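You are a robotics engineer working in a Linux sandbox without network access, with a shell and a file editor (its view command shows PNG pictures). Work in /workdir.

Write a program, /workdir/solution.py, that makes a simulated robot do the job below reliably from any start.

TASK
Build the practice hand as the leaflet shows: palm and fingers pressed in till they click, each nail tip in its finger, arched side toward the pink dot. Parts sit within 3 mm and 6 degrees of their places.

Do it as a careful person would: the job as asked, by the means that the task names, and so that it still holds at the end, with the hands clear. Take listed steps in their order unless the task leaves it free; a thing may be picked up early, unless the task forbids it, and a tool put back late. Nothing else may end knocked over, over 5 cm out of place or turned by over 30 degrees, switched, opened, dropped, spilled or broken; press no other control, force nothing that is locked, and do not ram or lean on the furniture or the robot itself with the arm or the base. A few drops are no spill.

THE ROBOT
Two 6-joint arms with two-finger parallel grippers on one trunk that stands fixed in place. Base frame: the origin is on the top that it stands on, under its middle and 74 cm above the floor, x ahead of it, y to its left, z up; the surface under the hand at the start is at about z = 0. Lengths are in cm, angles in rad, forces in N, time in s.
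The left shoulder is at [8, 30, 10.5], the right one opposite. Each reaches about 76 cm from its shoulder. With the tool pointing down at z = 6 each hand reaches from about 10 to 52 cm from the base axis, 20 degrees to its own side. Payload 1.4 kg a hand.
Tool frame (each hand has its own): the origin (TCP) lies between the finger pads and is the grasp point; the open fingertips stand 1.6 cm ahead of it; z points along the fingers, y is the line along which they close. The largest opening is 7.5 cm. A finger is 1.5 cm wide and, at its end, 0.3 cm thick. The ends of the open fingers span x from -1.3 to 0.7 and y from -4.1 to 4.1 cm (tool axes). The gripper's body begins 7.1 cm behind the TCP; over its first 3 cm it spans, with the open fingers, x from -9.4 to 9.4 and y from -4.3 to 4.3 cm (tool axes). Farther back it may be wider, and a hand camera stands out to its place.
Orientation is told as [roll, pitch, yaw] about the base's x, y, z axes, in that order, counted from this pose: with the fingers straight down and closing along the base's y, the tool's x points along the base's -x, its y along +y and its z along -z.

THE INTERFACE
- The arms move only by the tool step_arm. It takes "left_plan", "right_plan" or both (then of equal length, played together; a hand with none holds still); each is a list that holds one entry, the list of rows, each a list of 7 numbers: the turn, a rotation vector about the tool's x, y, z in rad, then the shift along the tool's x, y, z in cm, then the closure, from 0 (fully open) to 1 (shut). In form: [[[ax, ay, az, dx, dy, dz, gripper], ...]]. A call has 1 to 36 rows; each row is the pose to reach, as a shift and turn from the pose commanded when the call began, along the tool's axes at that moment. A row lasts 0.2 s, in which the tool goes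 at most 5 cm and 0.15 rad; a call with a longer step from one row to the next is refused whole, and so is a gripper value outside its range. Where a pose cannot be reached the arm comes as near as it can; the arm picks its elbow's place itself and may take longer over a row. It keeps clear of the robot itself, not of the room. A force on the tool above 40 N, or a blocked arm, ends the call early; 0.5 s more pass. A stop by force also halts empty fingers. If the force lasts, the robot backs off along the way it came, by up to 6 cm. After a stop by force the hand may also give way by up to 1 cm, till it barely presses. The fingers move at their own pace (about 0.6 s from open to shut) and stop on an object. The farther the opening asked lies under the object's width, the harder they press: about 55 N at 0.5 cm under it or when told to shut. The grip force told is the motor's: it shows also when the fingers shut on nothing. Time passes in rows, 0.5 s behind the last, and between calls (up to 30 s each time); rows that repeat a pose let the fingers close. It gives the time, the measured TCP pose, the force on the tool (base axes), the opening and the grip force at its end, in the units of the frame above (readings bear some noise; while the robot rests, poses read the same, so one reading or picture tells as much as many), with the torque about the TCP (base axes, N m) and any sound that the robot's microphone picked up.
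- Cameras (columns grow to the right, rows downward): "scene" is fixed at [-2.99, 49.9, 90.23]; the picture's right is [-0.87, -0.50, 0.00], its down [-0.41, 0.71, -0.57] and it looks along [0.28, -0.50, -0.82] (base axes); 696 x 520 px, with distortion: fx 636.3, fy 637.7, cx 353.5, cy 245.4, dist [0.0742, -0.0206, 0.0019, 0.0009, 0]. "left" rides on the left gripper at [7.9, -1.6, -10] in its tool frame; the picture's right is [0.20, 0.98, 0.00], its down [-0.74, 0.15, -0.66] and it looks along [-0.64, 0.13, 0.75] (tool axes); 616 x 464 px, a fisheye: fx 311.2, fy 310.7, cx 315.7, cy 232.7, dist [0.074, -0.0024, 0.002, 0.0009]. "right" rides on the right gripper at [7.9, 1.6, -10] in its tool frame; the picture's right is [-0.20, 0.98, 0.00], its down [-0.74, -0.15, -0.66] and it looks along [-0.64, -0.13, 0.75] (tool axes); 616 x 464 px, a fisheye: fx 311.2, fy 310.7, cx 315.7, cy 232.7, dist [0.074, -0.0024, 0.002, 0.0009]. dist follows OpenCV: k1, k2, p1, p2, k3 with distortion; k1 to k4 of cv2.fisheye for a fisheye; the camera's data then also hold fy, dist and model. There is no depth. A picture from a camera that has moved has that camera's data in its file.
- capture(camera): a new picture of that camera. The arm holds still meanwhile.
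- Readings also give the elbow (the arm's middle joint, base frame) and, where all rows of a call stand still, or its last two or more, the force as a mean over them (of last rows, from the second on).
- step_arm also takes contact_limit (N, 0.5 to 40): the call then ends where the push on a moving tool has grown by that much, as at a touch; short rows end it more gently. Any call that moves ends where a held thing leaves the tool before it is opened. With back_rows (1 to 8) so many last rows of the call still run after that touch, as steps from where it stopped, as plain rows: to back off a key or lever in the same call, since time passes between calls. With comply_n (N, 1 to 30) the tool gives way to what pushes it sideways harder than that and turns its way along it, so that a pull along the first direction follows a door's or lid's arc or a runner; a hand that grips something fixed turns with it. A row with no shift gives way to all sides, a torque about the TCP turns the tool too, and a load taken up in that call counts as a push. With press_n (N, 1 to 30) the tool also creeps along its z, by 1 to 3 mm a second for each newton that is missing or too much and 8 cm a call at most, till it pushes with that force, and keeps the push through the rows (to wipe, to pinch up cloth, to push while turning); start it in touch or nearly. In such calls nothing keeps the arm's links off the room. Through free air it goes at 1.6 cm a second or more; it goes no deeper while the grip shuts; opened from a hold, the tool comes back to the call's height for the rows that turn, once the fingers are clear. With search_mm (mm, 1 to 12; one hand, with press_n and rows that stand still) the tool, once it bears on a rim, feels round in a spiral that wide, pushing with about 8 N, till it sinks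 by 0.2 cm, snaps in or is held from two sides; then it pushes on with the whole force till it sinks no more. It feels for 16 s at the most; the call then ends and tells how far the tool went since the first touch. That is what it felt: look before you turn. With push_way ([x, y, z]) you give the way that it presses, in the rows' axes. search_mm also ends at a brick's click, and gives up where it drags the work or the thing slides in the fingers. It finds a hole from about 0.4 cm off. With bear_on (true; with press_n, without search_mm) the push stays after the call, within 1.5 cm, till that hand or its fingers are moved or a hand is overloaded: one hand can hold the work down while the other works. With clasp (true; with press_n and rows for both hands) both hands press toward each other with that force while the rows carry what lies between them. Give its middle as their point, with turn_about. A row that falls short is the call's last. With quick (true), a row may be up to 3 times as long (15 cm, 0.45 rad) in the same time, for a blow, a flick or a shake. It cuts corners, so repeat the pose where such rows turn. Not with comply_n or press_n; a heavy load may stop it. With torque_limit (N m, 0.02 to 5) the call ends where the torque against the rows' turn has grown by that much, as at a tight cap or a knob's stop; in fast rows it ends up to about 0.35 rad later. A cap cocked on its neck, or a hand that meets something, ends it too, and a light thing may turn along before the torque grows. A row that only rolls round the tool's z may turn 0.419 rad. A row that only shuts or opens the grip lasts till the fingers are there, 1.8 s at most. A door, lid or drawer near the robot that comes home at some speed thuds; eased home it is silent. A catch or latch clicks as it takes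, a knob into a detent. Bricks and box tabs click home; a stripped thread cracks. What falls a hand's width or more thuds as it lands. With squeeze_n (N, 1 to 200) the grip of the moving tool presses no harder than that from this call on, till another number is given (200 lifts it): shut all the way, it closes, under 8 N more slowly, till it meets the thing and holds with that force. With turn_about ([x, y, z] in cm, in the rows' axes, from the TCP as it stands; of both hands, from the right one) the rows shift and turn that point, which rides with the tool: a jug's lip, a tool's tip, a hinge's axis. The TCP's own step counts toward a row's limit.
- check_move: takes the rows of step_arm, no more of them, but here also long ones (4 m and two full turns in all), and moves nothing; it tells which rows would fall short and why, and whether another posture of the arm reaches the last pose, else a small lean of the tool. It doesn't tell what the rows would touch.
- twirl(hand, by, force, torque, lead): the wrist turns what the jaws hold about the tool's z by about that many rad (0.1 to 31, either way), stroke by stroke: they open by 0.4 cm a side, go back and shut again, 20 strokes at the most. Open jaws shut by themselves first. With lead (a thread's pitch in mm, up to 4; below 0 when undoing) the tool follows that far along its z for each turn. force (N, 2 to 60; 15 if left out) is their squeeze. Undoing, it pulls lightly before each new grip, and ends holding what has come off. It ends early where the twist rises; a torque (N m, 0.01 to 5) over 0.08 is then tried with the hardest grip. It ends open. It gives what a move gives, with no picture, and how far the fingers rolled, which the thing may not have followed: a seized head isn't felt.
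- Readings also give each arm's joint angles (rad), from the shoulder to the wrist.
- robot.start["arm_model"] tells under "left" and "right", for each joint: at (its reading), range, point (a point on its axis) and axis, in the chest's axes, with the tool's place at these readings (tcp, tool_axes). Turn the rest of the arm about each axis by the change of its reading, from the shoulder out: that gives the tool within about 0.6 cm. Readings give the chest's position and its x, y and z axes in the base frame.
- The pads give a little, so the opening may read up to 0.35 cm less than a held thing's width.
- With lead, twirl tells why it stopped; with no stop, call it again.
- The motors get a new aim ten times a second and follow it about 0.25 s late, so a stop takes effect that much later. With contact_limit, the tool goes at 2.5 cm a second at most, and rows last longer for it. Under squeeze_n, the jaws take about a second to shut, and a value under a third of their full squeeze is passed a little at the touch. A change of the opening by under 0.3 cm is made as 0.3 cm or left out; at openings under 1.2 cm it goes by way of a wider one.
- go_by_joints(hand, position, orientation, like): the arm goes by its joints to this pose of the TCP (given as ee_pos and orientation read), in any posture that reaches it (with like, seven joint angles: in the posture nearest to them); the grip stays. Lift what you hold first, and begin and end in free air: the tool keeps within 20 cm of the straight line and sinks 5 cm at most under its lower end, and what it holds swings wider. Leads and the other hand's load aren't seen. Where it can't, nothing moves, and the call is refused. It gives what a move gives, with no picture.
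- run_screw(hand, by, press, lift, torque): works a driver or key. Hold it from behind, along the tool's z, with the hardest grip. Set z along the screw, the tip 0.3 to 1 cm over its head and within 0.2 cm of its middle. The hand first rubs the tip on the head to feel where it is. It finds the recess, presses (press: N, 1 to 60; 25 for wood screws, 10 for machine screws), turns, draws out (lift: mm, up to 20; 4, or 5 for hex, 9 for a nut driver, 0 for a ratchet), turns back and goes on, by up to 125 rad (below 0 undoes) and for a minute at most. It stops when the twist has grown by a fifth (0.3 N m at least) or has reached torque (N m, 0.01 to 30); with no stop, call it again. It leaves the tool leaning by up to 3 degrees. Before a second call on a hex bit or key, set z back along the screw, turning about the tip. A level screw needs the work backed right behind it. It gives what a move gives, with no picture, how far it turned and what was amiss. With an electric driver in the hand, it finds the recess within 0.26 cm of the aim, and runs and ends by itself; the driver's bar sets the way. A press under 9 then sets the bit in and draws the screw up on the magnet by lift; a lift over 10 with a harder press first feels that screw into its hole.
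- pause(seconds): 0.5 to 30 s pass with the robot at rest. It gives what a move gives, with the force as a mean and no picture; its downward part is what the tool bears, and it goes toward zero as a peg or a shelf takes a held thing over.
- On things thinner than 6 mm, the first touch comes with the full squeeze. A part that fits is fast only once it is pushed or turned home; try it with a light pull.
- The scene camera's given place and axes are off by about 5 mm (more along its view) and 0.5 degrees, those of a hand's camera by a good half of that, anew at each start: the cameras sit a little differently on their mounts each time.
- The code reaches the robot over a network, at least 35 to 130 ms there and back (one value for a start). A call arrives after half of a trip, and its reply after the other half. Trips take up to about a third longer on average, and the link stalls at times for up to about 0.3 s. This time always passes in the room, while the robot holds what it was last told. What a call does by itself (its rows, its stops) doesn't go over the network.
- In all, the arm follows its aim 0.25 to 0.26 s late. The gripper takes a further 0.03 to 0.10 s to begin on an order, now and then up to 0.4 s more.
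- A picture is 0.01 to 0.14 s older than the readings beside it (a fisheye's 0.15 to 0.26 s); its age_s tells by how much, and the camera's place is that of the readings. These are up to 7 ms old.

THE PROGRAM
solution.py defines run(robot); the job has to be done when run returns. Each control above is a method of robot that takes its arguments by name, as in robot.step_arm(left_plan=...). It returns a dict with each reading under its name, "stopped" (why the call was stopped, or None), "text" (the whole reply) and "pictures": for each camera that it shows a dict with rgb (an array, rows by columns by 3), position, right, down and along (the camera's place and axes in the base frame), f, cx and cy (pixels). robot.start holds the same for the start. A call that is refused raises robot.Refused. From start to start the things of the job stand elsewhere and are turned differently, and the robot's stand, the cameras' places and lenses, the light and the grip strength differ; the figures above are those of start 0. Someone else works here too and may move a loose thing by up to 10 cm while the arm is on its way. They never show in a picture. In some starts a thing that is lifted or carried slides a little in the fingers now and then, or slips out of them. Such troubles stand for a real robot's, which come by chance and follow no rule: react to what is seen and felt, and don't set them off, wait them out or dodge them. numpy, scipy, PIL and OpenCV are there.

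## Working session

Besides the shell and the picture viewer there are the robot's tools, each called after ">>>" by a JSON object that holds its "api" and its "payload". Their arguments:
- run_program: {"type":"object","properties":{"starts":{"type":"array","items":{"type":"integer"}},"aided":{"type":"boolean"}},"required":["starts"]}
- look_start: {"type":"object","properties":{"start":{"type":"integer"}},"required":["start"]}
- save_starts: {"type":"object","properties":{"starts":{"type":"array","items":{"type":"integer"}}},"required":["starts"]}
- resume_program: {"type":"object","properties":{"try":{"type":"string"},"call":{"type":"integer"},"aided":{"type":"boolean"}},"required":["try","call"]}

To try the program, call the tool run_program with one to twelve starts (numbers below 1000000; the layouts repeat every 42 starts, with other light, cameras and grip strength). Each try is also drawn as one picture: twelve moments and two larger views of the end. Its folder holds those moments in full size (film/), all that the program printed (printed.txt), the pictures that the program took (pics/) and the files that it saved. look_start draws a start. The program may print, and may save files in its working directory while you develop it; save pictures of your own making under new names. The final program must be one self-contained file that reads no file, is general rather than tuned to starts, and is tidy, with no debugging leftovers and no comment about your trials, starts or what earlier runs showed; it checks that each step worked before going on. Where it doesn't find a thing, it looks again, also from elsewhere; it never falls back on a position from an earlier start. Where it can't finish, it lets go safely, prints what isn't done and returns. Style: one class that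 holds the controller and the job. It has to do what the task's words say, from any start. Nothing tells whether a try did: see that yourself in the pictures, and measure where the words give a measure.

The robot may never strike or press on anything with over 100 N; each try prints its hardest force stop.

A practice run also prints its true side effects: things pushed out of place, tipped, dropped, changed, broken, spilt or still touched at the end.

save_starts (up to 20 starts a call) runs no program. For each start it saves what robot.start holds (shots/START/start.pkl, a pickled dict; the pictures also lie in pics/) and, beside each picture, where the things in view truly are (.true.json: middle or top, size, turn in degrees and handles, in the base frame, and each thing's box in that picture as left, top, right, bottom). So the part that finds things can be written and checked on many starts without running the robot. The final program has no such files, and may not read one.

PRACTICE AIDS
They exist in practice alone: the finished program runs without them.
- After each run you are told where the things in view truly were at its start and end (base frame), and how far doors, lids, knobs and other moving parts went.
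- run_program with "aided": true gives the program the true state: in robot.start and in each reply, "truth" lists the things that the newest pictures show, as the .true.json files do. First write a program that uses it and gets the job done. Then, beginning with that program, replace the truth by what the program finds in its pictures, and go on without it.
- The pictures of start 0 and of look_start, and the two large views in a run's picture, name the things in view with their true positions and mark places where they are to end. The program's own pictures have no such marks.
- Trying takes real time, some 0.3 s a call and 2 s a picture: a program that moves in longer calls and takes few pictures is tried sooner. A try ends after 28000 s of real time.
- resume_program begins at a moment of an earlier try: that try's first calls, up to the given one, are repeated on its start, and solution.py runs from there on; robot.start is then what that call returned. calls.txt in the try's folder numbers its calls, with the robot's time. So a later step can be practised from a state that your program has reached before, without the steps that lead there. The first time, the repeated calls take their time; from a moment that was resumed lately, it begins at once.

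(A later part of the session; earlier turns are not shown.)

```bash
cd /workdir; ls dev; wc -l dev/p*.py; ls runs | tail -20
```

```text
__pycache__
a1.py
a2.py
b1.py
b2.py
b3.py
bl.sh
blind.py
build.py
c1.py
c2.py
c3.py
cams.pkl
col.py
ctl.py
dev.py
e.py
e1.py
e2.py
e3.py
ed.py
expl.py
f1.py
f2.py
g1.py
g2.py
g3.py
k0.py
kin.py
kin_old.py
leaf.py
lg.py
lib.py
lp.sh
m_fing.py
m_palm.py
m_palm2.py
m_rest.py
mock.py
models.py
mv.py
n1.py
n2.py
nl.py
nz.py
old034
p10_geometry.py
p20_shapes.py
p22_space.py
p25_parts.py
p30_vision.py
p35_search.py
p50_control.py
p55_look.py
p57_find.py
p60_plan.py
p70_hands.py
p80_job.py
palm.pkl
pk.py
q1.py
qs.py
r1.py
rel.py
rl.py
roll.py
rs.py
s1.py
seg.sh
sf.py
sheet.py
short.pkl
sl.py
sol_v1.py
stands.json
t1.py
t2.py
t3.py
t_find.py
t_plan.py
thumb.pkl
truth.py
v1.py
v2.py
v3.py
v4.py
vis.py
vs.py
vt.py
vz.py
w1.py
whole.py
why.py
x_collide.py
yw.py
   235 dev/p10_geometry.py
    86 dev/p20_shapes.py
   146 dev/p22_space.py
   185 dev/p25_parts.py
   202 dev/p30_vision.py
    70 dev/p35_search.py
   433 dev/p50_control.py
   154 dev/p55_look.py
   203 dev/p57_find.py
   219 dev/p60_plan.py
   311 dev/p70_hands.py
    76 dev/p80_job.py
    13 dev/pk.py
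  2333 total
033_start47
033_start49
033_start55
034_start100
034_start101
034_start102
034_start104
034_start86
034_start87
034_start90
034_start92
034_start93
034_start94
034_start96
034_start99
035_start101
035_start102
035_start104
035_start92
036_start86
```

```bash
cd /workdir/dev; cat p10_geometry.py p20_shapes.py p22_space.py p25_parts.py
```

```text
import re
from types import SimpleNamespace

import cv2
import numpy as np
from scipy.spatial.distance import cdist
from scipy.spatial.transform import Rotation

# ---------------------------------------------------------------- geometry
# Lengths are in cm. Poses are 4 x 4 matrices; most helpers take stacks of them.


def turn(axis, angle):
    """Rotation about the x, y or z axis (0, 1 or 2)."""
    angle = np.asarray(angle, float)
    i, j = (axis + 1) % 3, (axis + 2) % 3
    R = np.zeros(angle.shape + (3, 3))
    R[..., axis, axis] = 1
    R[..., i, i] = R[..., j, j] = np.cos(angle)
    R[..., j, i] = np.sin(angle)
    R[..., i, j] = -np.sin(angle)
    return R


def rx(angle):
    return turn(0, angle)


def ry(angle):
    return turn(1, angle)


def rz(angle):
    return turn(2, angle)


def rexp(vector):
    return Rotation.from_rotvec(vector).as_matrix()


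def rlog(R):
    return Rotation.from_matrix(R).as_rotvec()


def pose(R=None, p=(0, 0, 0)):
    R = np.eye(3) if R is None else np.asarray(R)
    p = np.asarray(p, float)
    T = np.zeros(np.broadcast_shapes(R.shape[:-2], p.shape[:-1]) + (4, 4))
    T[..., :3, :3], T[..., :3, 3], T[..., 3, 3] = R, p, 1
    return T


def shift(x, y, z):
    return pose(None, (x, y, z))


def inv(T):
    R = np.swapaxes(T[..., :3, :3], -1, -2)
    return pose(R, -(R @ T[..., :3, 3:])[..., 0])


def app(T, points):
    """Points (one, or rows of them) carried by a pose or by a stack of poses."""
    points = np.asarray(points, float)
    if points.ndim == 1:
        return T[..., :3, :3] @ points + T[..., :3, 3]
    return points @ np.swapaxes(T[..., :3, :3], -1, -2) + T[..., None, :3, 3]


def twist(T):
    return np.concatenate([T[..., :3, 3], rlog(T[..., :3, :3])], -1)


def nudge(x):
    return pose(rexp(x[..., 3:]), x[..., :3])


def adjoint(T):
    """Carries a small motion (shift, turn) from the frame T into its parent frame."""
    R = T[:3, :3]
    return np.block([[R, np.cross(T[:3, 3], R.T).T], [np.zeros((3, 3)), R]])


def norm(v):
    return np.linalg.norm(v, axis=-1)


def unit(v):
    v = np.asarray(v, float)
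    return v / (norm(v)[..., None] + 1e-12)


def wrap(angle):
    return (angle + np.pi) % (2 * np.pi) - np.pi


def grid(*axes):
    """Every combination of the given values, as one flat array for each axis."""
    return [a.ravel() for a in np.meshgrid(*axes, indexing="ij")]


# ---------------------------------------------------------------- the arms
# Joints here: base yaw, shoulder, elbow, wrist pitch, wrist yaw, wrist roll.

SIDE = {"left": 1, "right": -1}
OTHER = {"left": "right", "right": "left"}
LOW = np.array([-2.5, -1.53, 0.55, -1.53, -1.53, -2.05])
HIGH = np.array([2.5, 2.05, 3.05, 1.53, 1.53, 2.05])
STIFFNESS = np.array([80.0, 80, 80, 10, 10, 10])  # N m / rad
FLANGE = np.array([[0.0, 0, 1], [0, 1, 0], [-1, 0, 0]])
DOWN = np.diag([-1.0, 1, -1])
WRIST_TO_TCP = np.array([4.4, 0, 16.63])
FULL_OPENING = 7.5


def shoulder(hand):
    return np.array([6, 30 * SIDE[hand], 10.5])


def chain(hand, q):
    """The tool's pose, and a point and the axis of each joint."""
    q = np.moveaxis(np.asarray(q, float), -1, 0)
    R1 = rz(q[0])
    base = shoulder(hand) + 0 * R1[..., 0]
    upper = base + 2 * R1[..., 0]
    elbow = upper + 26.4 * (R1 @ ry(q[1]))[..., 2]
    pitch = elbow + R1 @ ry(q[1] + q[2] - np.pi / 2) @ [24.5, 0, 6]
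    R4 = R1 @ ry(q[1] + q[2] + q[3] - np.pi / 2)
    wrist = pitch + 7.4 * R4[..., 0]
    R = R4 @ rz(q[4]) @ rx(q[5]) @ FLANGE
    points = np.stack([base, upper, elbow, pitch, wrist, wrist], -2)
    axes = np.stack([R1[..., 2], R1[..., 1], R1[..., 1], R1[..., 1], R4[..., 2], R[..., 2]], -2)
    return pose(R, wrist + R @ WRIST_TO_TCP), points, axes


def fk(hand, q):
    return chain(hand, q)[0]


def jacobian(hand, q, point):
    """Speed of a point on the tool and the tool's spin, for each joint (6 x 6)."""
    _, points, axes = chain(hand, q)
    return np.vstack([np.cross(axes, point - points).T, axes.T])


def ik(hand, T):
    """Joint angles for a tool pose; out of reach, the elbow lies beyond its range."""
    R = T[..., :3, :3]
    w = np.moveaxis(T[..., :3, 3] - R @ WRIST_TO_TCP - shoulder(hand), -1, 0)
    yaw = np.arctan2(w[1], w[0])
    M = rz(-yaw) @ R @ FLANGE.T
    slope = np.arctan2(-M[..., 2, 0], M[..., 0, 0])
    x, z = np.hypot(w[0], w[1]) - 2 - 7.4 * np.cos(slope), w[2] + 7.4 * np.sin(slope)
    fore = np.hypot(24.5, 6)
    c = (x * x + z * z - 26.4 ** 2 - fore ** 2) / (2 * 26.4 * fore)
    bend = np.arccos(np.clip(c, -1, 1))
    q2 = np.arctan2(x, z) - np.arctan2(fore * np.sin(bend), 26.4 + fore * np.cos(bend))
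    q3 = bend + np.arctan2(6, 24.5)
    return np.stack([yaw, q2, q3, wrap(slope + np.pi / 2 - q2 - q3),
                     np.arcsin(np.clip(M[..., 1, 0], -1, 1)), np.arctan2(-M[..., 1, 2], M[..., 1, 1])], -1)


def margin(q):
    """How far the joints stay from their ends (rad)."""
    return np.minimum(q - LOW, HIGH - q).min(-1)


def weight_torque(hand, q):
    """Rough torque of the arm's own weight on each joint (N m)."""
    T, p, axes = chain(hand, q)
    z = T[..., :3, 2]
    links = [((p[..., 1, :] + p[..., 2, :]) / 2, 1.3), ((p[..., 2, :] + p[..., 3, :]) / 2, 0.9),
             (p[..., 4, :], 0.45), (p[..., 4, :] + 3 * z, 0.35), (p[..., 4, :] + 9 * z, 0.6)]
    torque = 0
    for last, (centre, mass) in enumerate(links, 1):
        moment = np.cross(centre[..., None, :] - p, [0, 0, -0.0981 * mass])
        torque = torque + (moment * axes).sum(-1) * (np.arange(6) <= last)
    return torque


def nominal_mount(hand):
    """A hand camera's pose in its tool frame."""
    s = SIDE[hand]
    axes = [[0.2034 * s, 0.9791, 0], [-0.738, 0.1533 * s, -0.6572], [-0.6435, 0.1337 * s, 0.7537]]
    return pose(rexp(rlog(np.transpose(axes))), [7.9, -1.62 * s, -10])


# ---------------------------------------------------------------- cameras


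def project(pic, points):
    """Pixels of points that are given in the camera's frame."""
    d, (x, y, z) = pic["dist"], np.moveaxis(np.asarray(points, float), -1, 0)
    if pic["model"] == "fisheye":
        r = np.hypot(x, y) + 1e-9
        t = np.arctan2(r, z)
        s = t * t
        k = t * (1 + s * (d[0] + s * (d[1] + s * (d[2] + s * d[3])))) / r
        u, v = x * k, y * k
    else:
        a, b = x / np.maximum(z, 0.1), y / np.maximum(z, 0.1)
        s = np.minimum(a * a + b * b, 2)
        k = 1 + s * (d[0] + s * (d[1] + s * d[4]))
        u = a * k + 2 * d[2] * a * b + d[3] * (s + 2 * a * a)
        v = b * k + 2 * d[3] * a * b + d[2] * (s + 2 * b * b)
    return np.stack([u * pic["f"] + pic["cx"], v * pic["fy"] + pic["cy"]], -1)


def rays(pic, pixels):
    """Unit rays through pixels, in the camera's frame."""
    d, (u, v) = pic["dist"], np.moveaxis(np.asarray(pixels, float), -1, 0)
    a, b = (u - pic["cx"]) / pic["f"], (v - pic["cy"]) / pic["fy"]
    if pic["model"] == "fisheye":
        t = r = np.hypot(a, b) + 1e-12
        for _ in range(8):
            s = t * t
            t = r / (1 + s * (d[0] + s * (d[1] + s * (d[2] + s * d[3]))))
        return np.stack([a / r * np.sin(t), b / r * np.sin(t), np.cos(t)], -1)
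    x, y = a, b
    for _ in range(6):
        s = x * x + y * y
        k = 1 + s * (d[0] + s * (d[1] + s * d[4]))
        x, y = ((a - 2 * d[2] * x * y - d[3] * (s + 2 * x * x)) / k,
                (b - 2 * d[3] * x * y - d[2] * (s + 2 * y * y)) / k)
    return unit(np.stack([x, y, np.ones_like(x)], -1))


def in_picture(pic, pixels, border=4):
    height, width = pic["rgb"].shape[:2]
    inside = (pixels > border).all(-1) & (pixels < [width - 1 - border, height - 1 - border]).all(-1)
    if pic["model"] == "fisheye":
        inside &= norm(pixels - [pic["cx"], pic["cy"]]) < 1.15 * pic["f"] - border
    return inside



# ---------------------------------------------------------------- surfaces
# Tones are log colour ratios (red to green, yellow to blue), with grey at zero.

(GREY, TABLE, SKIN, WOOD, GOLD, PINK, RED, PURPLE, YELLOW, TEAL, BLUE), UNSEEN = range(11), -1
TONES = np.array([[0, 0], [-0.13, 0.01], [0.29, 0.31], [0.22, 0.45], [0.27, 0.85], [0.9, 0.1],
                  [1.1, 0.75], [0.36, -0.44], [0.13, 1.1], [-0.6, -0.28], [-0.31, -0.7]])


def surface(corners, faces, tone, crease=0.7):
    """Triangles with their normals and edges; an edge is sharp where it bends by over `crease`."""
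    corners, faces = np.asarray(corners, float), np.asarray(faces)
    a, b, c = np.moveaxis(corners[faces], 1, 0)
    normals = unit(np.cross(b - a, c - a))
    edges = np.sort(np.stack([faces, np.roll(faces, -1, 1)], -1).reshape(-1, 2), 1)
    keys = edges @ [len(corners), 1]
    first = np.unique(keys, return_index=True)[1]
    last = len(keys) - 1 - np.unique(keys[::-1], return_index=True)[1]
    sharp = (first == last) | ((normals[first // 3] * normals[last // 3]).sum(1) < np.cos(crease))
    return SimpleNamespace(corners=corners, faces=faces, normals=normals, edges=edges[first],
                           sides=np.c_[first, last] // 3, sharp=sharp, tones=np.full(len(first), tone))


def loft(rings, tone, crease=0.7):
    """A closed skin over a row of rings."""
    rings = np.asarray(rings, float)
    m, n = rings.shape[:2]
    k, l = np.arange(n), (np.arange(n) + 1) % n
    i, j = ((np.arange(m - 1)[:, None] * n + x).ravel() for x in (k, l))
    cap, top = np.full(n, m * n), (m - 1) * n
    faces = np.vstack([np.c_[i, j, j + n], np.c_[i, j + n, i + n], np.c_[cap, l, k], np.c_[cap + 1, k + top, l + top]])
    corners = np.vstack([rings.reshape(-1, 3), rings[0].mean(0), rings[-1].mean(0)])
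    return surface(corners, faces if np.linalg.det(corners[faces]).sum() > 0 else faces[:, ::-1], tone, crease)


def patch(ring, tone, up=True):
    """A mark or the mouth of a hole, seen from one side only."""
    k = np.arange(len(ring))
    faces = np.c_[np.full(len(k), len(k)), k, np.roll(k, -1)]
    return surface(np.vstack([ring, np.mean(ring, 0)]), faces if up else faces[:, ::-1], tone)


def oval(a, b, z, x=0.0, y=0.0, count=32, power=2.0):
    t = np.arange(count) * 2 * np.pi / count
    r = (abs(np.cos(t)) ** power + abs(np.sin(t)) ** power) ** (-1 / power)
    return np.c_[x + a * r * np.cos(t), y + b * r * np.sin(t), np.full(count, float(z))]


def rect(a, b, z, x=0.0, y=0.0):
    return np.array([[x + a, y + b, z], [x - a, y + b, z], [x - a, y - b, z], [x + a, y - b, z]], float)


def rounded(a, b, radius, z):
    ring = oval(radius, radius, z, count=12)
    corners = rect(a - radius, b - radius, 0)
    return np.vstack([corner + ring[np.arange(3 * k, 3 * k + 4) % 12] for k, corner in enumerate(corners)])


def join(*meshes):
    corners = np.cumsum([0] + [len(m.corners) for m in meshes])
    faces = np.cumsum([0] + [len(m.faces) for m in meshes])
    starts = {"faces": corners, "edges": corners, "sides": faces}
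    return SimpleNamespace(**{
        key: np.concatenate([vars(m)[key] + starts[key][k] if key in starts else vars(m)[key]
                             for k, m in enumerate(meshes)]) for key in vars(meshes[0])})


def moved(mesh, T):
    return SimpleNamespace(**dict(vars(mesh), corners=app(T, mesh.corners), normals=mesh.normals @ T[:3, :3].T))


def jaw_mesh(side):
    levels = ((1.463, -0.586, -0.015, 0.269), (-1.194, -2.93, 0.103, 0.75), (-5.0, -6.284, 0.273, 2.344),
              (-7.0, -8.3, 0.35, 2.8))
    mesh = loft([[[0.69, side * inner, z], [0.69, side * outer, z], [x, side * (inner + 0.3), z], [x, side * inner, z]]
                 for z, x, inner, outer in levels], GREY, np.pi)
    mesh.tones[mesh.corners[mesh.edges, 2].min(1) < -5.01] = UNSEEN
    return mesh


JAWS = {side: jaw_mesh(side) for side in (-1, 1)}
GRIPPER_BODY = loft([rect(5, 5.5, -6.1, -4), rect(5, 5.5, -12, -4)], UNSEEN)


def gripper_mesh(opening):
    return join(*[moved(JAWS[side], shift(0, side * opening / 2, 0)) for side in JAWS], GRIPPER_BODY)

# ---------------------------------------------------------------- free space
# The robot and what it holds are balls (rows of x, y, z, radius); the room is prisms.


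def prism(half, centre=(0, 0, 0), radius=0.0, R=None):
    """A box whose upright edges are rounded."""
    return SimpleNamespace(T=pose(R, centre), half=np.array(half, float), radius=radius)


def placed(prisms, T):
    return [SimpleNamespace(T=T @ s.T, half=s.half, radius=s.radius) for s in prisms]


def distance(solid, points):
    p = abs((points - solid.T[:3, 3]) @ solid.T[:3, :3]) - solid.half
    x, y, z = p[..., 0] + solid.radius, p[..., 1] + solid.radius, p[..., 2]
    flat = np.hypot(np.maximum(x, 0), np.maximum(y, 0)) + np.minimum(np.maximum(x, y), 0) - solid.radius
    return np.hypot(np.maximum(flat, 0), np.maximum(z, 0)) + np.minimum(np.maximum(flat, z), 0)


def filled(prisms):
    """Balls that roughly fill the given prisms."""
    balls = []
    for s in prisms:
        r = s.half.min()
        axes = [np.linspace(r - h, h - r, 1 + int(np.ceil(1.5 * (h - r) / max(r, 0.4)))) for h in s.half]
        points = app(s.T, np.stack(grid(*axes), -1))
        balls.append(np.c_[points, np.maximum(-distance(s, points), 0.1)])
    return np.vstack(balls)


def carried(T, balls):
    points = app(T, balls[:, :3])
    return np.concatenate([points, np.broadcast_to(balls[:, 3:], points.shape[:-1] + (1,))], -1)


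def jaw_balls(opening):
    balls = []
    for z, low, inner, outer, count in ((1.3, -0.7, 0, 0.3, 3), (0.5, -1.45, 0, 0.45, 3),
                                        (-0.4, -2.2, 0.05, 0.6, 4), (-1.4, -3.1, 0.1, 0.85, 4),
                                        (-2.8, -4.3, 0.2, 1.4, 4), (-4.4, -5.8, 0.25, 2.1, 4),
                                        (-6.4, -8.8, 0.3, 2.8, 4)):
        r = (outer - inner) / 2
        balls += [[x, side * (opening / 2 + inner + r), z, r]
                  for x in np.linspace(low + r, 0.7 - r, count) for side in (-1, 1)]
    return np.array(balls)


def gripper_balls(hand, *openings):
    body = [[x, y, -8.7, 2.4] for x in (-7, -4.3, -1.4) for y in (-3, 0, 3)]
    motor = [[-4.4, 0, -12.5, 3.6], [-4.4, 0, -16.6, 4.0]]
    camera = [[x, -0.2 * x * SIDE[hand], z, r] for x, z, r in ((1, -14, 1.5), (4.5, -12.7, 1.5), (8.2, -10.9, 2))]
    return np.vstack([*map(jaw_balls, openings), body, motor, camera])


def link_balls(hand, q):
    _, p, axes = chain(hand, q)
    upper, elbow, pitch, wrist = (p[..., k, :] for k in (1, 2, 3, 4))
    along, side = unit(pitch - elbow), axes[..., 2, :]
    crook = elbow + 1.4 * along + 5.8 * np.cross(along, side)
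    fork = elbow + 4.5 * along + 3.8 * np.cross(along, side)
    centres = ([upper + (elbow - upper) * t for t in (0, 0.2, 0.4, 0.6, 0.8, 1)] + [fork - 3.2 * side, fork + 3.2 * side]
               + [crook + (pitch - crook) * t for t in (0.05, 0.25, 0.45, 0.65, 0.83, 1)]
               + [wrist + 5.5 * axes[..., 4, :], (pitch + wrist) / 2 + 4 * axes[..., 4, :]])
    radii = [5.3, 4.5, 4, 4, 4.5, 5.4, 4.8, 4.8, 4.5, 4.2, 4.2, 4, 4, 4.6, 4.3, 3.3]
    centres = np.stack(centres, -2)
    return np.concatenate([centres, np.broadcast_to(np.c_[radii], centres.shape[:-1] + (1,))], -1)
< truncated lines 390-393 >
...alls, told exactly where it is under `far`."""
    flat = balls.reshape(-1, 4)
    gaps = np.full(len(flat), far)
    low = flat[:, 2] - flat[:, 3]
    for s in prisms:
        extent = abs(s.T[:3, :3]) @ s.half + far
        k = np.flatnonzero(low < s.T[2, 3] + extent[2])
        k = k[(abs(flat[k, :2] - s.T[:2, 3]) - flat[k, 3:] < extent[:2]).all(1)]
        gaps[k] = np.minimum(gaps[k], distance(s, flat[k, :3]) - flat[k, 3])
    return gaps.reshape(balls.shape[:-1]).min(-1)


def gap_to_balls(balls, others, far=6.0):
    flat = balls.reshape(-1, 4)
    gaps = np.full(len(flat), far)
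    for ball in others:
        k = np.flatnonzero(abs(flat[:, 1] - ball[1]) - flat[:, 3] < ball[3] + far)
        gaps[k] = np.minimum(gaps[k], norm(flat[k, :3] - ball[:3]) - flat[k, 3] - ball[3])
    return gaps.reshape(balls.shape[:-1]).min(-1)


def gap_to_table(balls):
    return (balls[..., 2] - balls[..., 3]).min(-1)


ROBOT_BODY = [prism((5.3, 5.3, 4.5), (0, 0, 4.5), 5.3), prism((2.8, 2.8, 50), (-15, 0, 53), 2.8, ry(-0.31)),
              *[prism((4.2, 10.5, 0.9), (6, y, 0.9)) for y in (-30, 30)],
              *[prism((4.5, 4.5, 4), (6, y, 4), 4) for y in (-30, 30)]]
FIXTURES = [*ROBOT_BODY[:2], *[prism((4.2, 11.2, 3.15), (6, y, 3.15)) for y in (-30, 30)],  # the robot keeps out of these
            prism((100, 10, 100), (40, -63, 50)), prism((10, 100, 100), (88, 0, 50))]
LOW_THINGS, LEAFLET_ZONE = prism((30, 60, 5), (46, 0, 5)), prism((20, 60, 15), (66, 0, 6), 0, ry(0.47))
CORNER_WALLS = [prism((10, 100, 100), rz(yaw) @ [74, 0, 50], 0, rz(yaw)) for yaw in (-np.pi / 4, np.pi / 4)]
BACK_WALL = prism((100, 10, 100), (0, 52, 50))  # as seen from the stand
OPEN_TABLE = np.array([33.0, 0, 0])
NOBODY = np.zeros((0, 4))
JAW_BALLS, BODY_BALLS, LINK_BALLS = len(jaw_balls(0)), len(gripper_balls("left")), len(link_balls("left", LOW))


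def between(a, b, step=0.05):
    """Joint angles along the straight way from a to b, without a."""
    count = max(int(np.ceil(abs(b - a).max() / step)), 1)
    return a + (b - a) * np.arange(1, count + 1)[:, None] / count


def find_route(start, goal, room, likely, rng, wanted=2.3):
    """Corners of a way through joint space; room(q) tells the gap that postures leave."""
    ends = np.array([start, goal])
    at_ends = np.minimum(room(ends), wanted) - 0.25

    def free(a, b):
        q = between(a, b, 0.04)
        need = np.minimum(at_ends + 6 * abs(q[:, None] - ends).max(-1), wanted).min(-1)
        return (room(q[::4]) >= need[::4]).all() and (room(q) >= need).all()

    if free(start, goal):
        return [goal]
    weights = np.array([1, 1, 1, 0.5, 0.5, 0.3])
    trees = [[(start, [])], [(goal, [])]]
    for attempt, spread in enumerate((0.0, 0.2, 0.35, 0.5, 0.7) + (0.15, 0.3, 0.5) * 4):
        seeds = np.array([q for q, _ in min(trees, key=len)]) if attempt > 4 else np.vstack([likely, ends, ends.mean(0)])
        vias = likely if spread == 0 else (
            seeds[rng.integers(len(seeds), size=150)] + rng.normal(0, spread, (150, 6)) * [0.6, 0.6, 0.6, 1, 1, 1])
        vias = np.clip(vias, LOW + 0.05, HIGH - 0.05)
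        vias = vias[room(vias) >= wanted]
        for via in (vias if attempt > 4 else vias[np.argsort(norm((vias[:, None] - ends) * weights).sum(1))])[:16]:
            ways = []
            for tree in trees:
                near = sorted(tree[1:], key=lambda knot: norm((knot[0] - via) * weights))[:2]
                way = next((path + [via] for q, path in tree[:1] + near if free(q, via)), None)
                if way:
                    tree.append((via, way))
                    ways.append(way)
            if len(ways) == 2:
                return ways[0] + ways[1][-2::-1] + [goal]
    return None


# ---------------------------------------------------------------- the parts
# A part's frame is the one it has in the built hand: z up from where it bears on the part below, -y
# toward the pink dot, the thumb at -x.

X, Y, Z = np.eye(3)
JAW_CORNERS = np.array([[0.69, 0, 1.46], [-0.59, 0, 1.46], [-2.93, 0, -1.19]])
DISC_TOP, POST_TOP, PEG, NAIL_BED, SLOT_Y, SLOT_DEPTH = 1.38, 7.5, 1.2, 1.4, -0.315, 0.9
HOVER = 0.5
NAIL_TONES = {"yellow": YELLOW, "teal": TEAL, "red": RED, "blue": BLUE, "purple": PURPLE}


def grips(point, down, closings, tilts, width, play, pad=0.85, reach=None, cost=0.0):
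    """Ways to hold a part.

    The jaws come along `down`, tilted about their closing line, and take the point `pad` ahead of the
    TCP. With `reach`, they go just that far beyond the point. They are opened by `play` more than `width`.
    """
    found, middle = [], np.array([0.05, 0, pad])
    for closing in closings:
        for tilt in np.radians(tilts):
            R = np.c_[np.cross(closing, down), closing, down] @ ry(tilt)
            ahead = ((JAW_CORNERS - middle) @ R.T @ down).max()
            if reach is None or ahead < 1.35:
                at = point - R @ middle + (0 if reach is None else reach - ahead) * down
                found.append(SimpleNamespace(T=pose(R, at), width=width, opening=min(width + play, FULL_OPENING),
                                             point=np.array(point, float), cost=cost))
    return found


def pushes(point):
    """Ways to bring shut jaws just over a point, with a level edge of theirs that runs about along y."""
    edges = [(rx(tilt), (0.05, 0.27 * np.sign(tilt), 1.46)) for tilt in np.radians(range(-50, 51, 10))]
    edges.append((ry(0.848), (-1.2, 0, 0.77)))
    found = []
    for yaw in np.radians(range(0, 360, 15)):
        for R, contact in edges:
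            R = rz(yaw) @ DOWN @ R
            found.append(SimpleNamespace(T=pose(R, point + HOVER * Z - R @ contact), width=0.0, opening=0.0,
                                         point=np.array(point, float), cost=3 * np.cos(yaw) ** 2))
    return found


def kind(mesh, prisms, tone=GREY, holds=(), rests=(np.eye(4),), turns=(np.eye(4),), top=(0, 0, 0)):
    """A shape with the ways to hold it, the ways it can lie on the table and the turns that leave it alike."""
    return SimpleNamespace(mesh=mesh, prisms=prisms, balls=filled(prisms), tone=tone, holds=holds, rests=rests,
                           turns=turns, pushes=holds and pushes(top), slot=None, rolls=False)


def stand_kind():
    disc = loft([oval(r, r, z, count=64) for r, z in ((6.2, 0), (6.2, 1.2), (6.05, 1.35))], GREY, np.pi)
    post = loft([rect(0.8, 0.5, 1.2), rect(0.8, 0.5, POST_TOP - 0.2), rect(0.6, 0.3, POST_TOP)], GREY, np.pi)
    return kind(join(disc, post, patch(oval(0.82, 0.82, 1.37, 0, -4.42), PINK)),
                [prism((6.2, 6.2, 0.68), (0, 0, 0.68), 6.2), prism((0.8, 0.5, 3.1), (0, 0, 4.4))])


def leaflet_kind():
    lean = rx(-0.47)
    return kind(moved(loft([rect(21, 0.1, 0), rect(21, 0.1, 29.7)], GREY), pose(lean)),
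                [prism((21, 2, 14), lean @ [0, 1.8, 16], 0, lean), prism((21, 2, 2), (0, 2, 2)),
                 prism((21, 4, 12), (0, 16, 12))])


def rack_kind(a, b, top, hole, places):
    holes = [patch(rect(*hole, top + 0.01, x), WOOD) for x in places]
    return kind(join(loft([rounded(a, b, 0.4, 0), rounded(a, b, 0.4, top)], WOOD), *holes),
                [prism((a, b, top / 2), (0, 0, top / 2), 0.4)], WOOD)


def ring_kind(a, b, height, tone):
    mesh = join(loft([oval(a, b, 0, count=40), oval(a, b, height, count=40)], tone),
                patch(rect(0.84, 0.54, height + 0.01), tone), patch(rect(0.84, 0.54, -0.01), tone, False))
    over = pose(rx(np.pi), (0, 0, height))
    holds = grips(0.3 * height * Z, -Z, (Y, -Y), range(-45, 46, 15), 2 * b, 2.0, reach=0.08)
    holds += grips(0.3 * height * Z, -Z, (X, -X), range(-45, 46, 15), 2 * a, 2.0, reach=0.08, cost=0.8)
    holds += [SimpleNamespace(**dict(vars(hold), T=over @ hold.T, point=app(over, hold.point))) for hold in holds]
    rests = [np.eye(4)]
    if height > 2:
        rests.append(pose(rx(np.pi / 2), (0, 0, b)))
        for side in (Y, -Y):
            holds += grips(height / 2 * Z + 1.2 * side, -side, (Z, -Z), (-30, 0, 30), height, 2.0, cost=1.0)
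    return kind(mesh, [prism((a, b, height / 2), (0, 0, height / 2), b)], tone, holds, rests,
                [turned @ pose(rz(yaw)) for turned in (np.eye(4), over) for yaw in (0, np.pi)], (1.9, 0, height))


def palm_kind():
    body = ((0, 2.8, 2, 2), (0.8, 2.99, 1.935, 2.13), (1.8, 3.53, 1.845, 2.4), (3, 3.98, 1.78, 2.62),
            (4.2, 4.29, 1.675, 2.95), (5.5, 4.43, 1.58, 3.2), (6.8, 4.52, 1.465, 3.63), (8, 4.385, 1.105, 4))
    stub = ((0.55, -2.33, 0.6, 0.75), (1.3, -3.26, 1.41, 1.36), (2, -4.315, 1.36, 1.5), (2.7, -5.225, 1.385, 1.4),
            (3.4, -5.66, 1.3, 1.29), (4.2, -6, 1.125, 1.115))
    mesh = join(loft([oval(a, b, z, power=power) for z, a, b, power in body], SKIN),
                loft([oval(a, b, z, x, count=20) for z, x, a, b in stub], SKIN, 1.0),
                *[patch(rect(0.477, 0.374, z + 0.01, x), SKIN) for x, z in ((-6, 4.2), (-3.3, 8), (-1.1, 8), (1.1, 8), (3.3, 8))],
                patch(rect(0.826, 0.526, -0.01), SKIN, False))
    prisms = [prism((3.2, 1.9, 1), (0, 0, 1), 1.8), prism((4.2, 1.75, 1.5), (0, 0, 3.5), 1.4),
              prism((4.5, 1.5, 1.5), (0, 0, 6.5), 0.9), prism((1, 1.4, 1.6), (-4.5, 0, 2.2), 0.9, ry(-0.9)),
              prism((1.2, 1.2, 0.6), (-5.9, 0, 3.6), 1.2)]
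    holds = grips((0, 0, 6.2), -Z, (Y, -Y), range(-60, 61, 15), 3.0, 2.4, pad=0.3)
    holds += grips((0, 0, 1.0), Z, (Y, -Y), range(-45, 46, 15), 3.9, 2.4, pad=0.3, cost=0.5)
    inward, _, across = ry(0.25).T  # lying flat, it is taken between its top and the underside of the thumb's stub
    for tilt in range(-90, 91, 10):
        holds += grips((-4.364, 0, 4.79), inward, (across, -across), [tilt], 6.85, 1.0, 0.4, 0.7, 1.2 * np.cos(np.radians(tilt)))
    rests = [pose(rx(side * 1.655), (0, 0, 2.02)) for side in (1, -1)] + [np.eye(4), pose(rx(np.pi), (0, 0, 8))]
    return kind(mesh, prisms, SKIN, holds, rests, top=(0, 0, 8))


def digit_kind(length, lean=0.0):
    """A finger; the thumb's tip stands `lean` to the side of its peg."""
    ledge = length - NAIL_BED

    def bow(z):
        return lean * np.sin(np.pi / 2 * min(z / (0.8 * ledge), 1))

    levels = ((0, 0.8), (0.017, 0.925), (0.22, 0.868), (0.44, 0.888), (0.555, 0.928), (0.68, 0.876), (0.85, 0.895), (1, 0.875))
    rings = [oval(r, r, share * ledge, bow(share * ledge), count=24) for share, r in levels]
    for z, r in ((0.01, 0.875), (0.42, 0.885), (0.77, 0.838), (1.09, 0.672), (1.3, 0.415), (1.4, 0.15)):
        rings.append(np.maximum(oval(r, r, ledge + z, lean, count=24), [-9, -0.115, 0]))
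    peg = loft([rect(0.33, 0.24, -PEG), rect(0.45, 0.358, 0.13 - PEG), rect(0.45, 0.358, 0)], GREY, np.pi)
    mesh = join(loft(rings, SKIN, 0.95), peg, patch(rect(0.635, 0.19, ledge + 0.02, lean, SLOT_Y), SKIN))
    prisms = [prism((0.45, 0.36, 0.6), (0, 0, -0.6)), prism((0.9, 0.9, 1), (bow(1), 0, 1), 0.9),
              prism((0.9, 0.9, ledge / 2 - 1), (lean, 0, ledge / 2 + 1), 0.9),
              prism((0.7, 0.45, 0.6), (lean, 0.35, ledge + 0.6), 0.4)]
    around = rz(np.radians(range(0, 360, 15)))[:, :, 1]
    holds = []
    for pad, cost in ((0.5, 0.0), (1.0, 0.3)):
        holds += grips((lean, 0, ledge - 0.9), -Z, around, range(-90, 91, 15), 1.8, 1.5, pad, cost=cost)
    bent = ry(np.arctan(bow(1.5) - bow(0.5)))
    holds += grips((bow(1), 0, 1), bent @ Z, around @ bent.T, (-90, -75, -60, -45, 45, 60, 75, 90), 1.8, 1.5, 1.0, cost=0.8)
    for closing, width in ((X, 0.9), (Y, 0.72)):
        holds += grips((0, 0, -0.75), Z, (closing, -closing), range(-90, 46, 15), width, 1.8, 1.05, reach=0.45)
    rolls = (0.18, np.pi - 0.18, np.pi / 2) if lean else (np.pi,)
    rests = [pose(rx(np.pi / 2 - (0.062 if lean else 0)) @ rz(roll), (0, 0, 0.92)) for roll in rolls]
    digit = kind(mesh, prisms, SKIN, holds, rests, top=(lean, 0.1, length))
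    digit.slot, digit.rolls = shift(lean, SLOT_Y, ledge - SLOT_DEPTH), not lean
    return digit


def nail_kind(tone):
    u = np.linspace(-1, 1, 7)
    rings = [np.vstack([np.c_[half * u, arch * u * u - 0.16, z + 0 * u], np.c_[half * u, arch * u * u - 0.14, z + 0 * u][::-1]])
             for z, half, arch in ((0, 0.595, 0.3), (1.6, 0.585, 0.3), (2.3, 0.54, 0.3), (2.9, 0.465, 0.28), (3.52, 0.36, 0.23))]
    holds = grips((0, 0, 3.0), -Z, (Y, -Y), range(-90, 61, 5), 0.32, 1.3, reach=0.55)
    holds += grips((0, 0.1, 2.9), -Z, (X, -X), range(-90, 61, 10), 1.0, 0.9, reach=0.55, cost=3.0)
    holds += grips((0, 0, 0.5), Z, (Y, -Y), range(-60, 46, 15), 0.32, 1.3, reach=0.55, cost=1.0)
    for side in (Y, -Y):
        holds += grips((0, 0, 0.8), side, (X, -X), (0,), 1.2, 1.5, reach=0.08, cost=1.0)
    return kind(loft(rings, tone, 1.0), [prism((0.6, 0.16, 1.75), (0, 0, 1.75))], tone, holds,
                [pose(rx(side * np.pi / 2), (0, 0, 0.16)) for side in (1, -1)], top=(0, 0, 3.52))


MEDIUM = digit_kind(7.1)
KINDS = {"stand": stand_kind(), "leaflet": leaflet_kind(),
         "finger rack": rack_kind(10.8, 2.4, 1.8, (0.52, 0.42), np.arange(-2, 3) * 4.2),
         "tip rack": rack_kind(8.8, 2.0, 1.33, (0.66, 0.22), np.arange(-2, 3) * 3.4),
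         "cuff": ring_kind(3.18, 2.38, 1.0, GOLD), "wrist piece": ring_kind(2.82, 2.01, 3.0, SKIN), "palm": palm_kind(),
         "index finger": MEDIUM, "middle finger": digit_kind(8.2), "ring finger": MEDIUM,
         "thumb": digit_kind(5.6, -1.1), "short finger": digit_kind(5.6),
         **{colour + " nail": nail_kind(tone) for colour, tone in NAIL_TONES.items()}}


def seat(base, T, depth, clicks=False, aside=-Y, lean=0.0):
    """Where a part goes on its base, how far it slides in, from which side it is brought there, and how
    far it leans on a wall that guides it."""
    return SimpleNamespace(base=base, T=T, depth=depth, clicks=clicks, aside=aside, lean=lean)


def post_seat(z, clicks=False):
    return seat("stand", shift(0, 0, DISC_TOP + z), POST_TOP - DISC_TOP - z, clicks)


# The leaflet's steps; within a step the order is free.
STEPS = [{"cuff": post_seat(0)}, {"wrist piece": post_seat(1)}, {"palm": post_seat(4, True)},
         {name + " finger": seat("palm", shift(x, 0, 8), PEG, True, X)
          for name, x in (("index", -3.3), ("middle", -1.1), ("ring", 1.1))},
         {"thumb": seat("palm", shift(-6, 0, 4.2), PEG, True),
          "short finger": seat("palm", shift(3.3, 0, 8), PEG, True, X)},
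         {colour + " nail": seat(digit, KINDS[digit].slot, SLOT_DEPTH, lean=0.12)
          for colour, digit in (("red", "thumb"), ("purple", "index finger"), ("yellow", "middle finger"),
                                ("teal", "ring finger"), ("blue", "short finger"))}]
SEATS = {name: place for step in STEPS for name, place in step.items()}
RACKED = {**{name + " finger": ("finger rack", shift(x, 0, 1.8)) for name, x in (("index", -4.2), ("ring", 4.2), ("middle", 8.4))},
          **{colour + " nail": ("tip rack", shift(3.4 * (k - 2), 0, 0.42)) for k, colour in enumerate(NAIL_TONES)}}
SUPPORTS = ("stand", "finger rack", "tip rack")
IN_SEAT = [0.04, 0.04, 0.02, 0.02, 0.02, 0.03]
```

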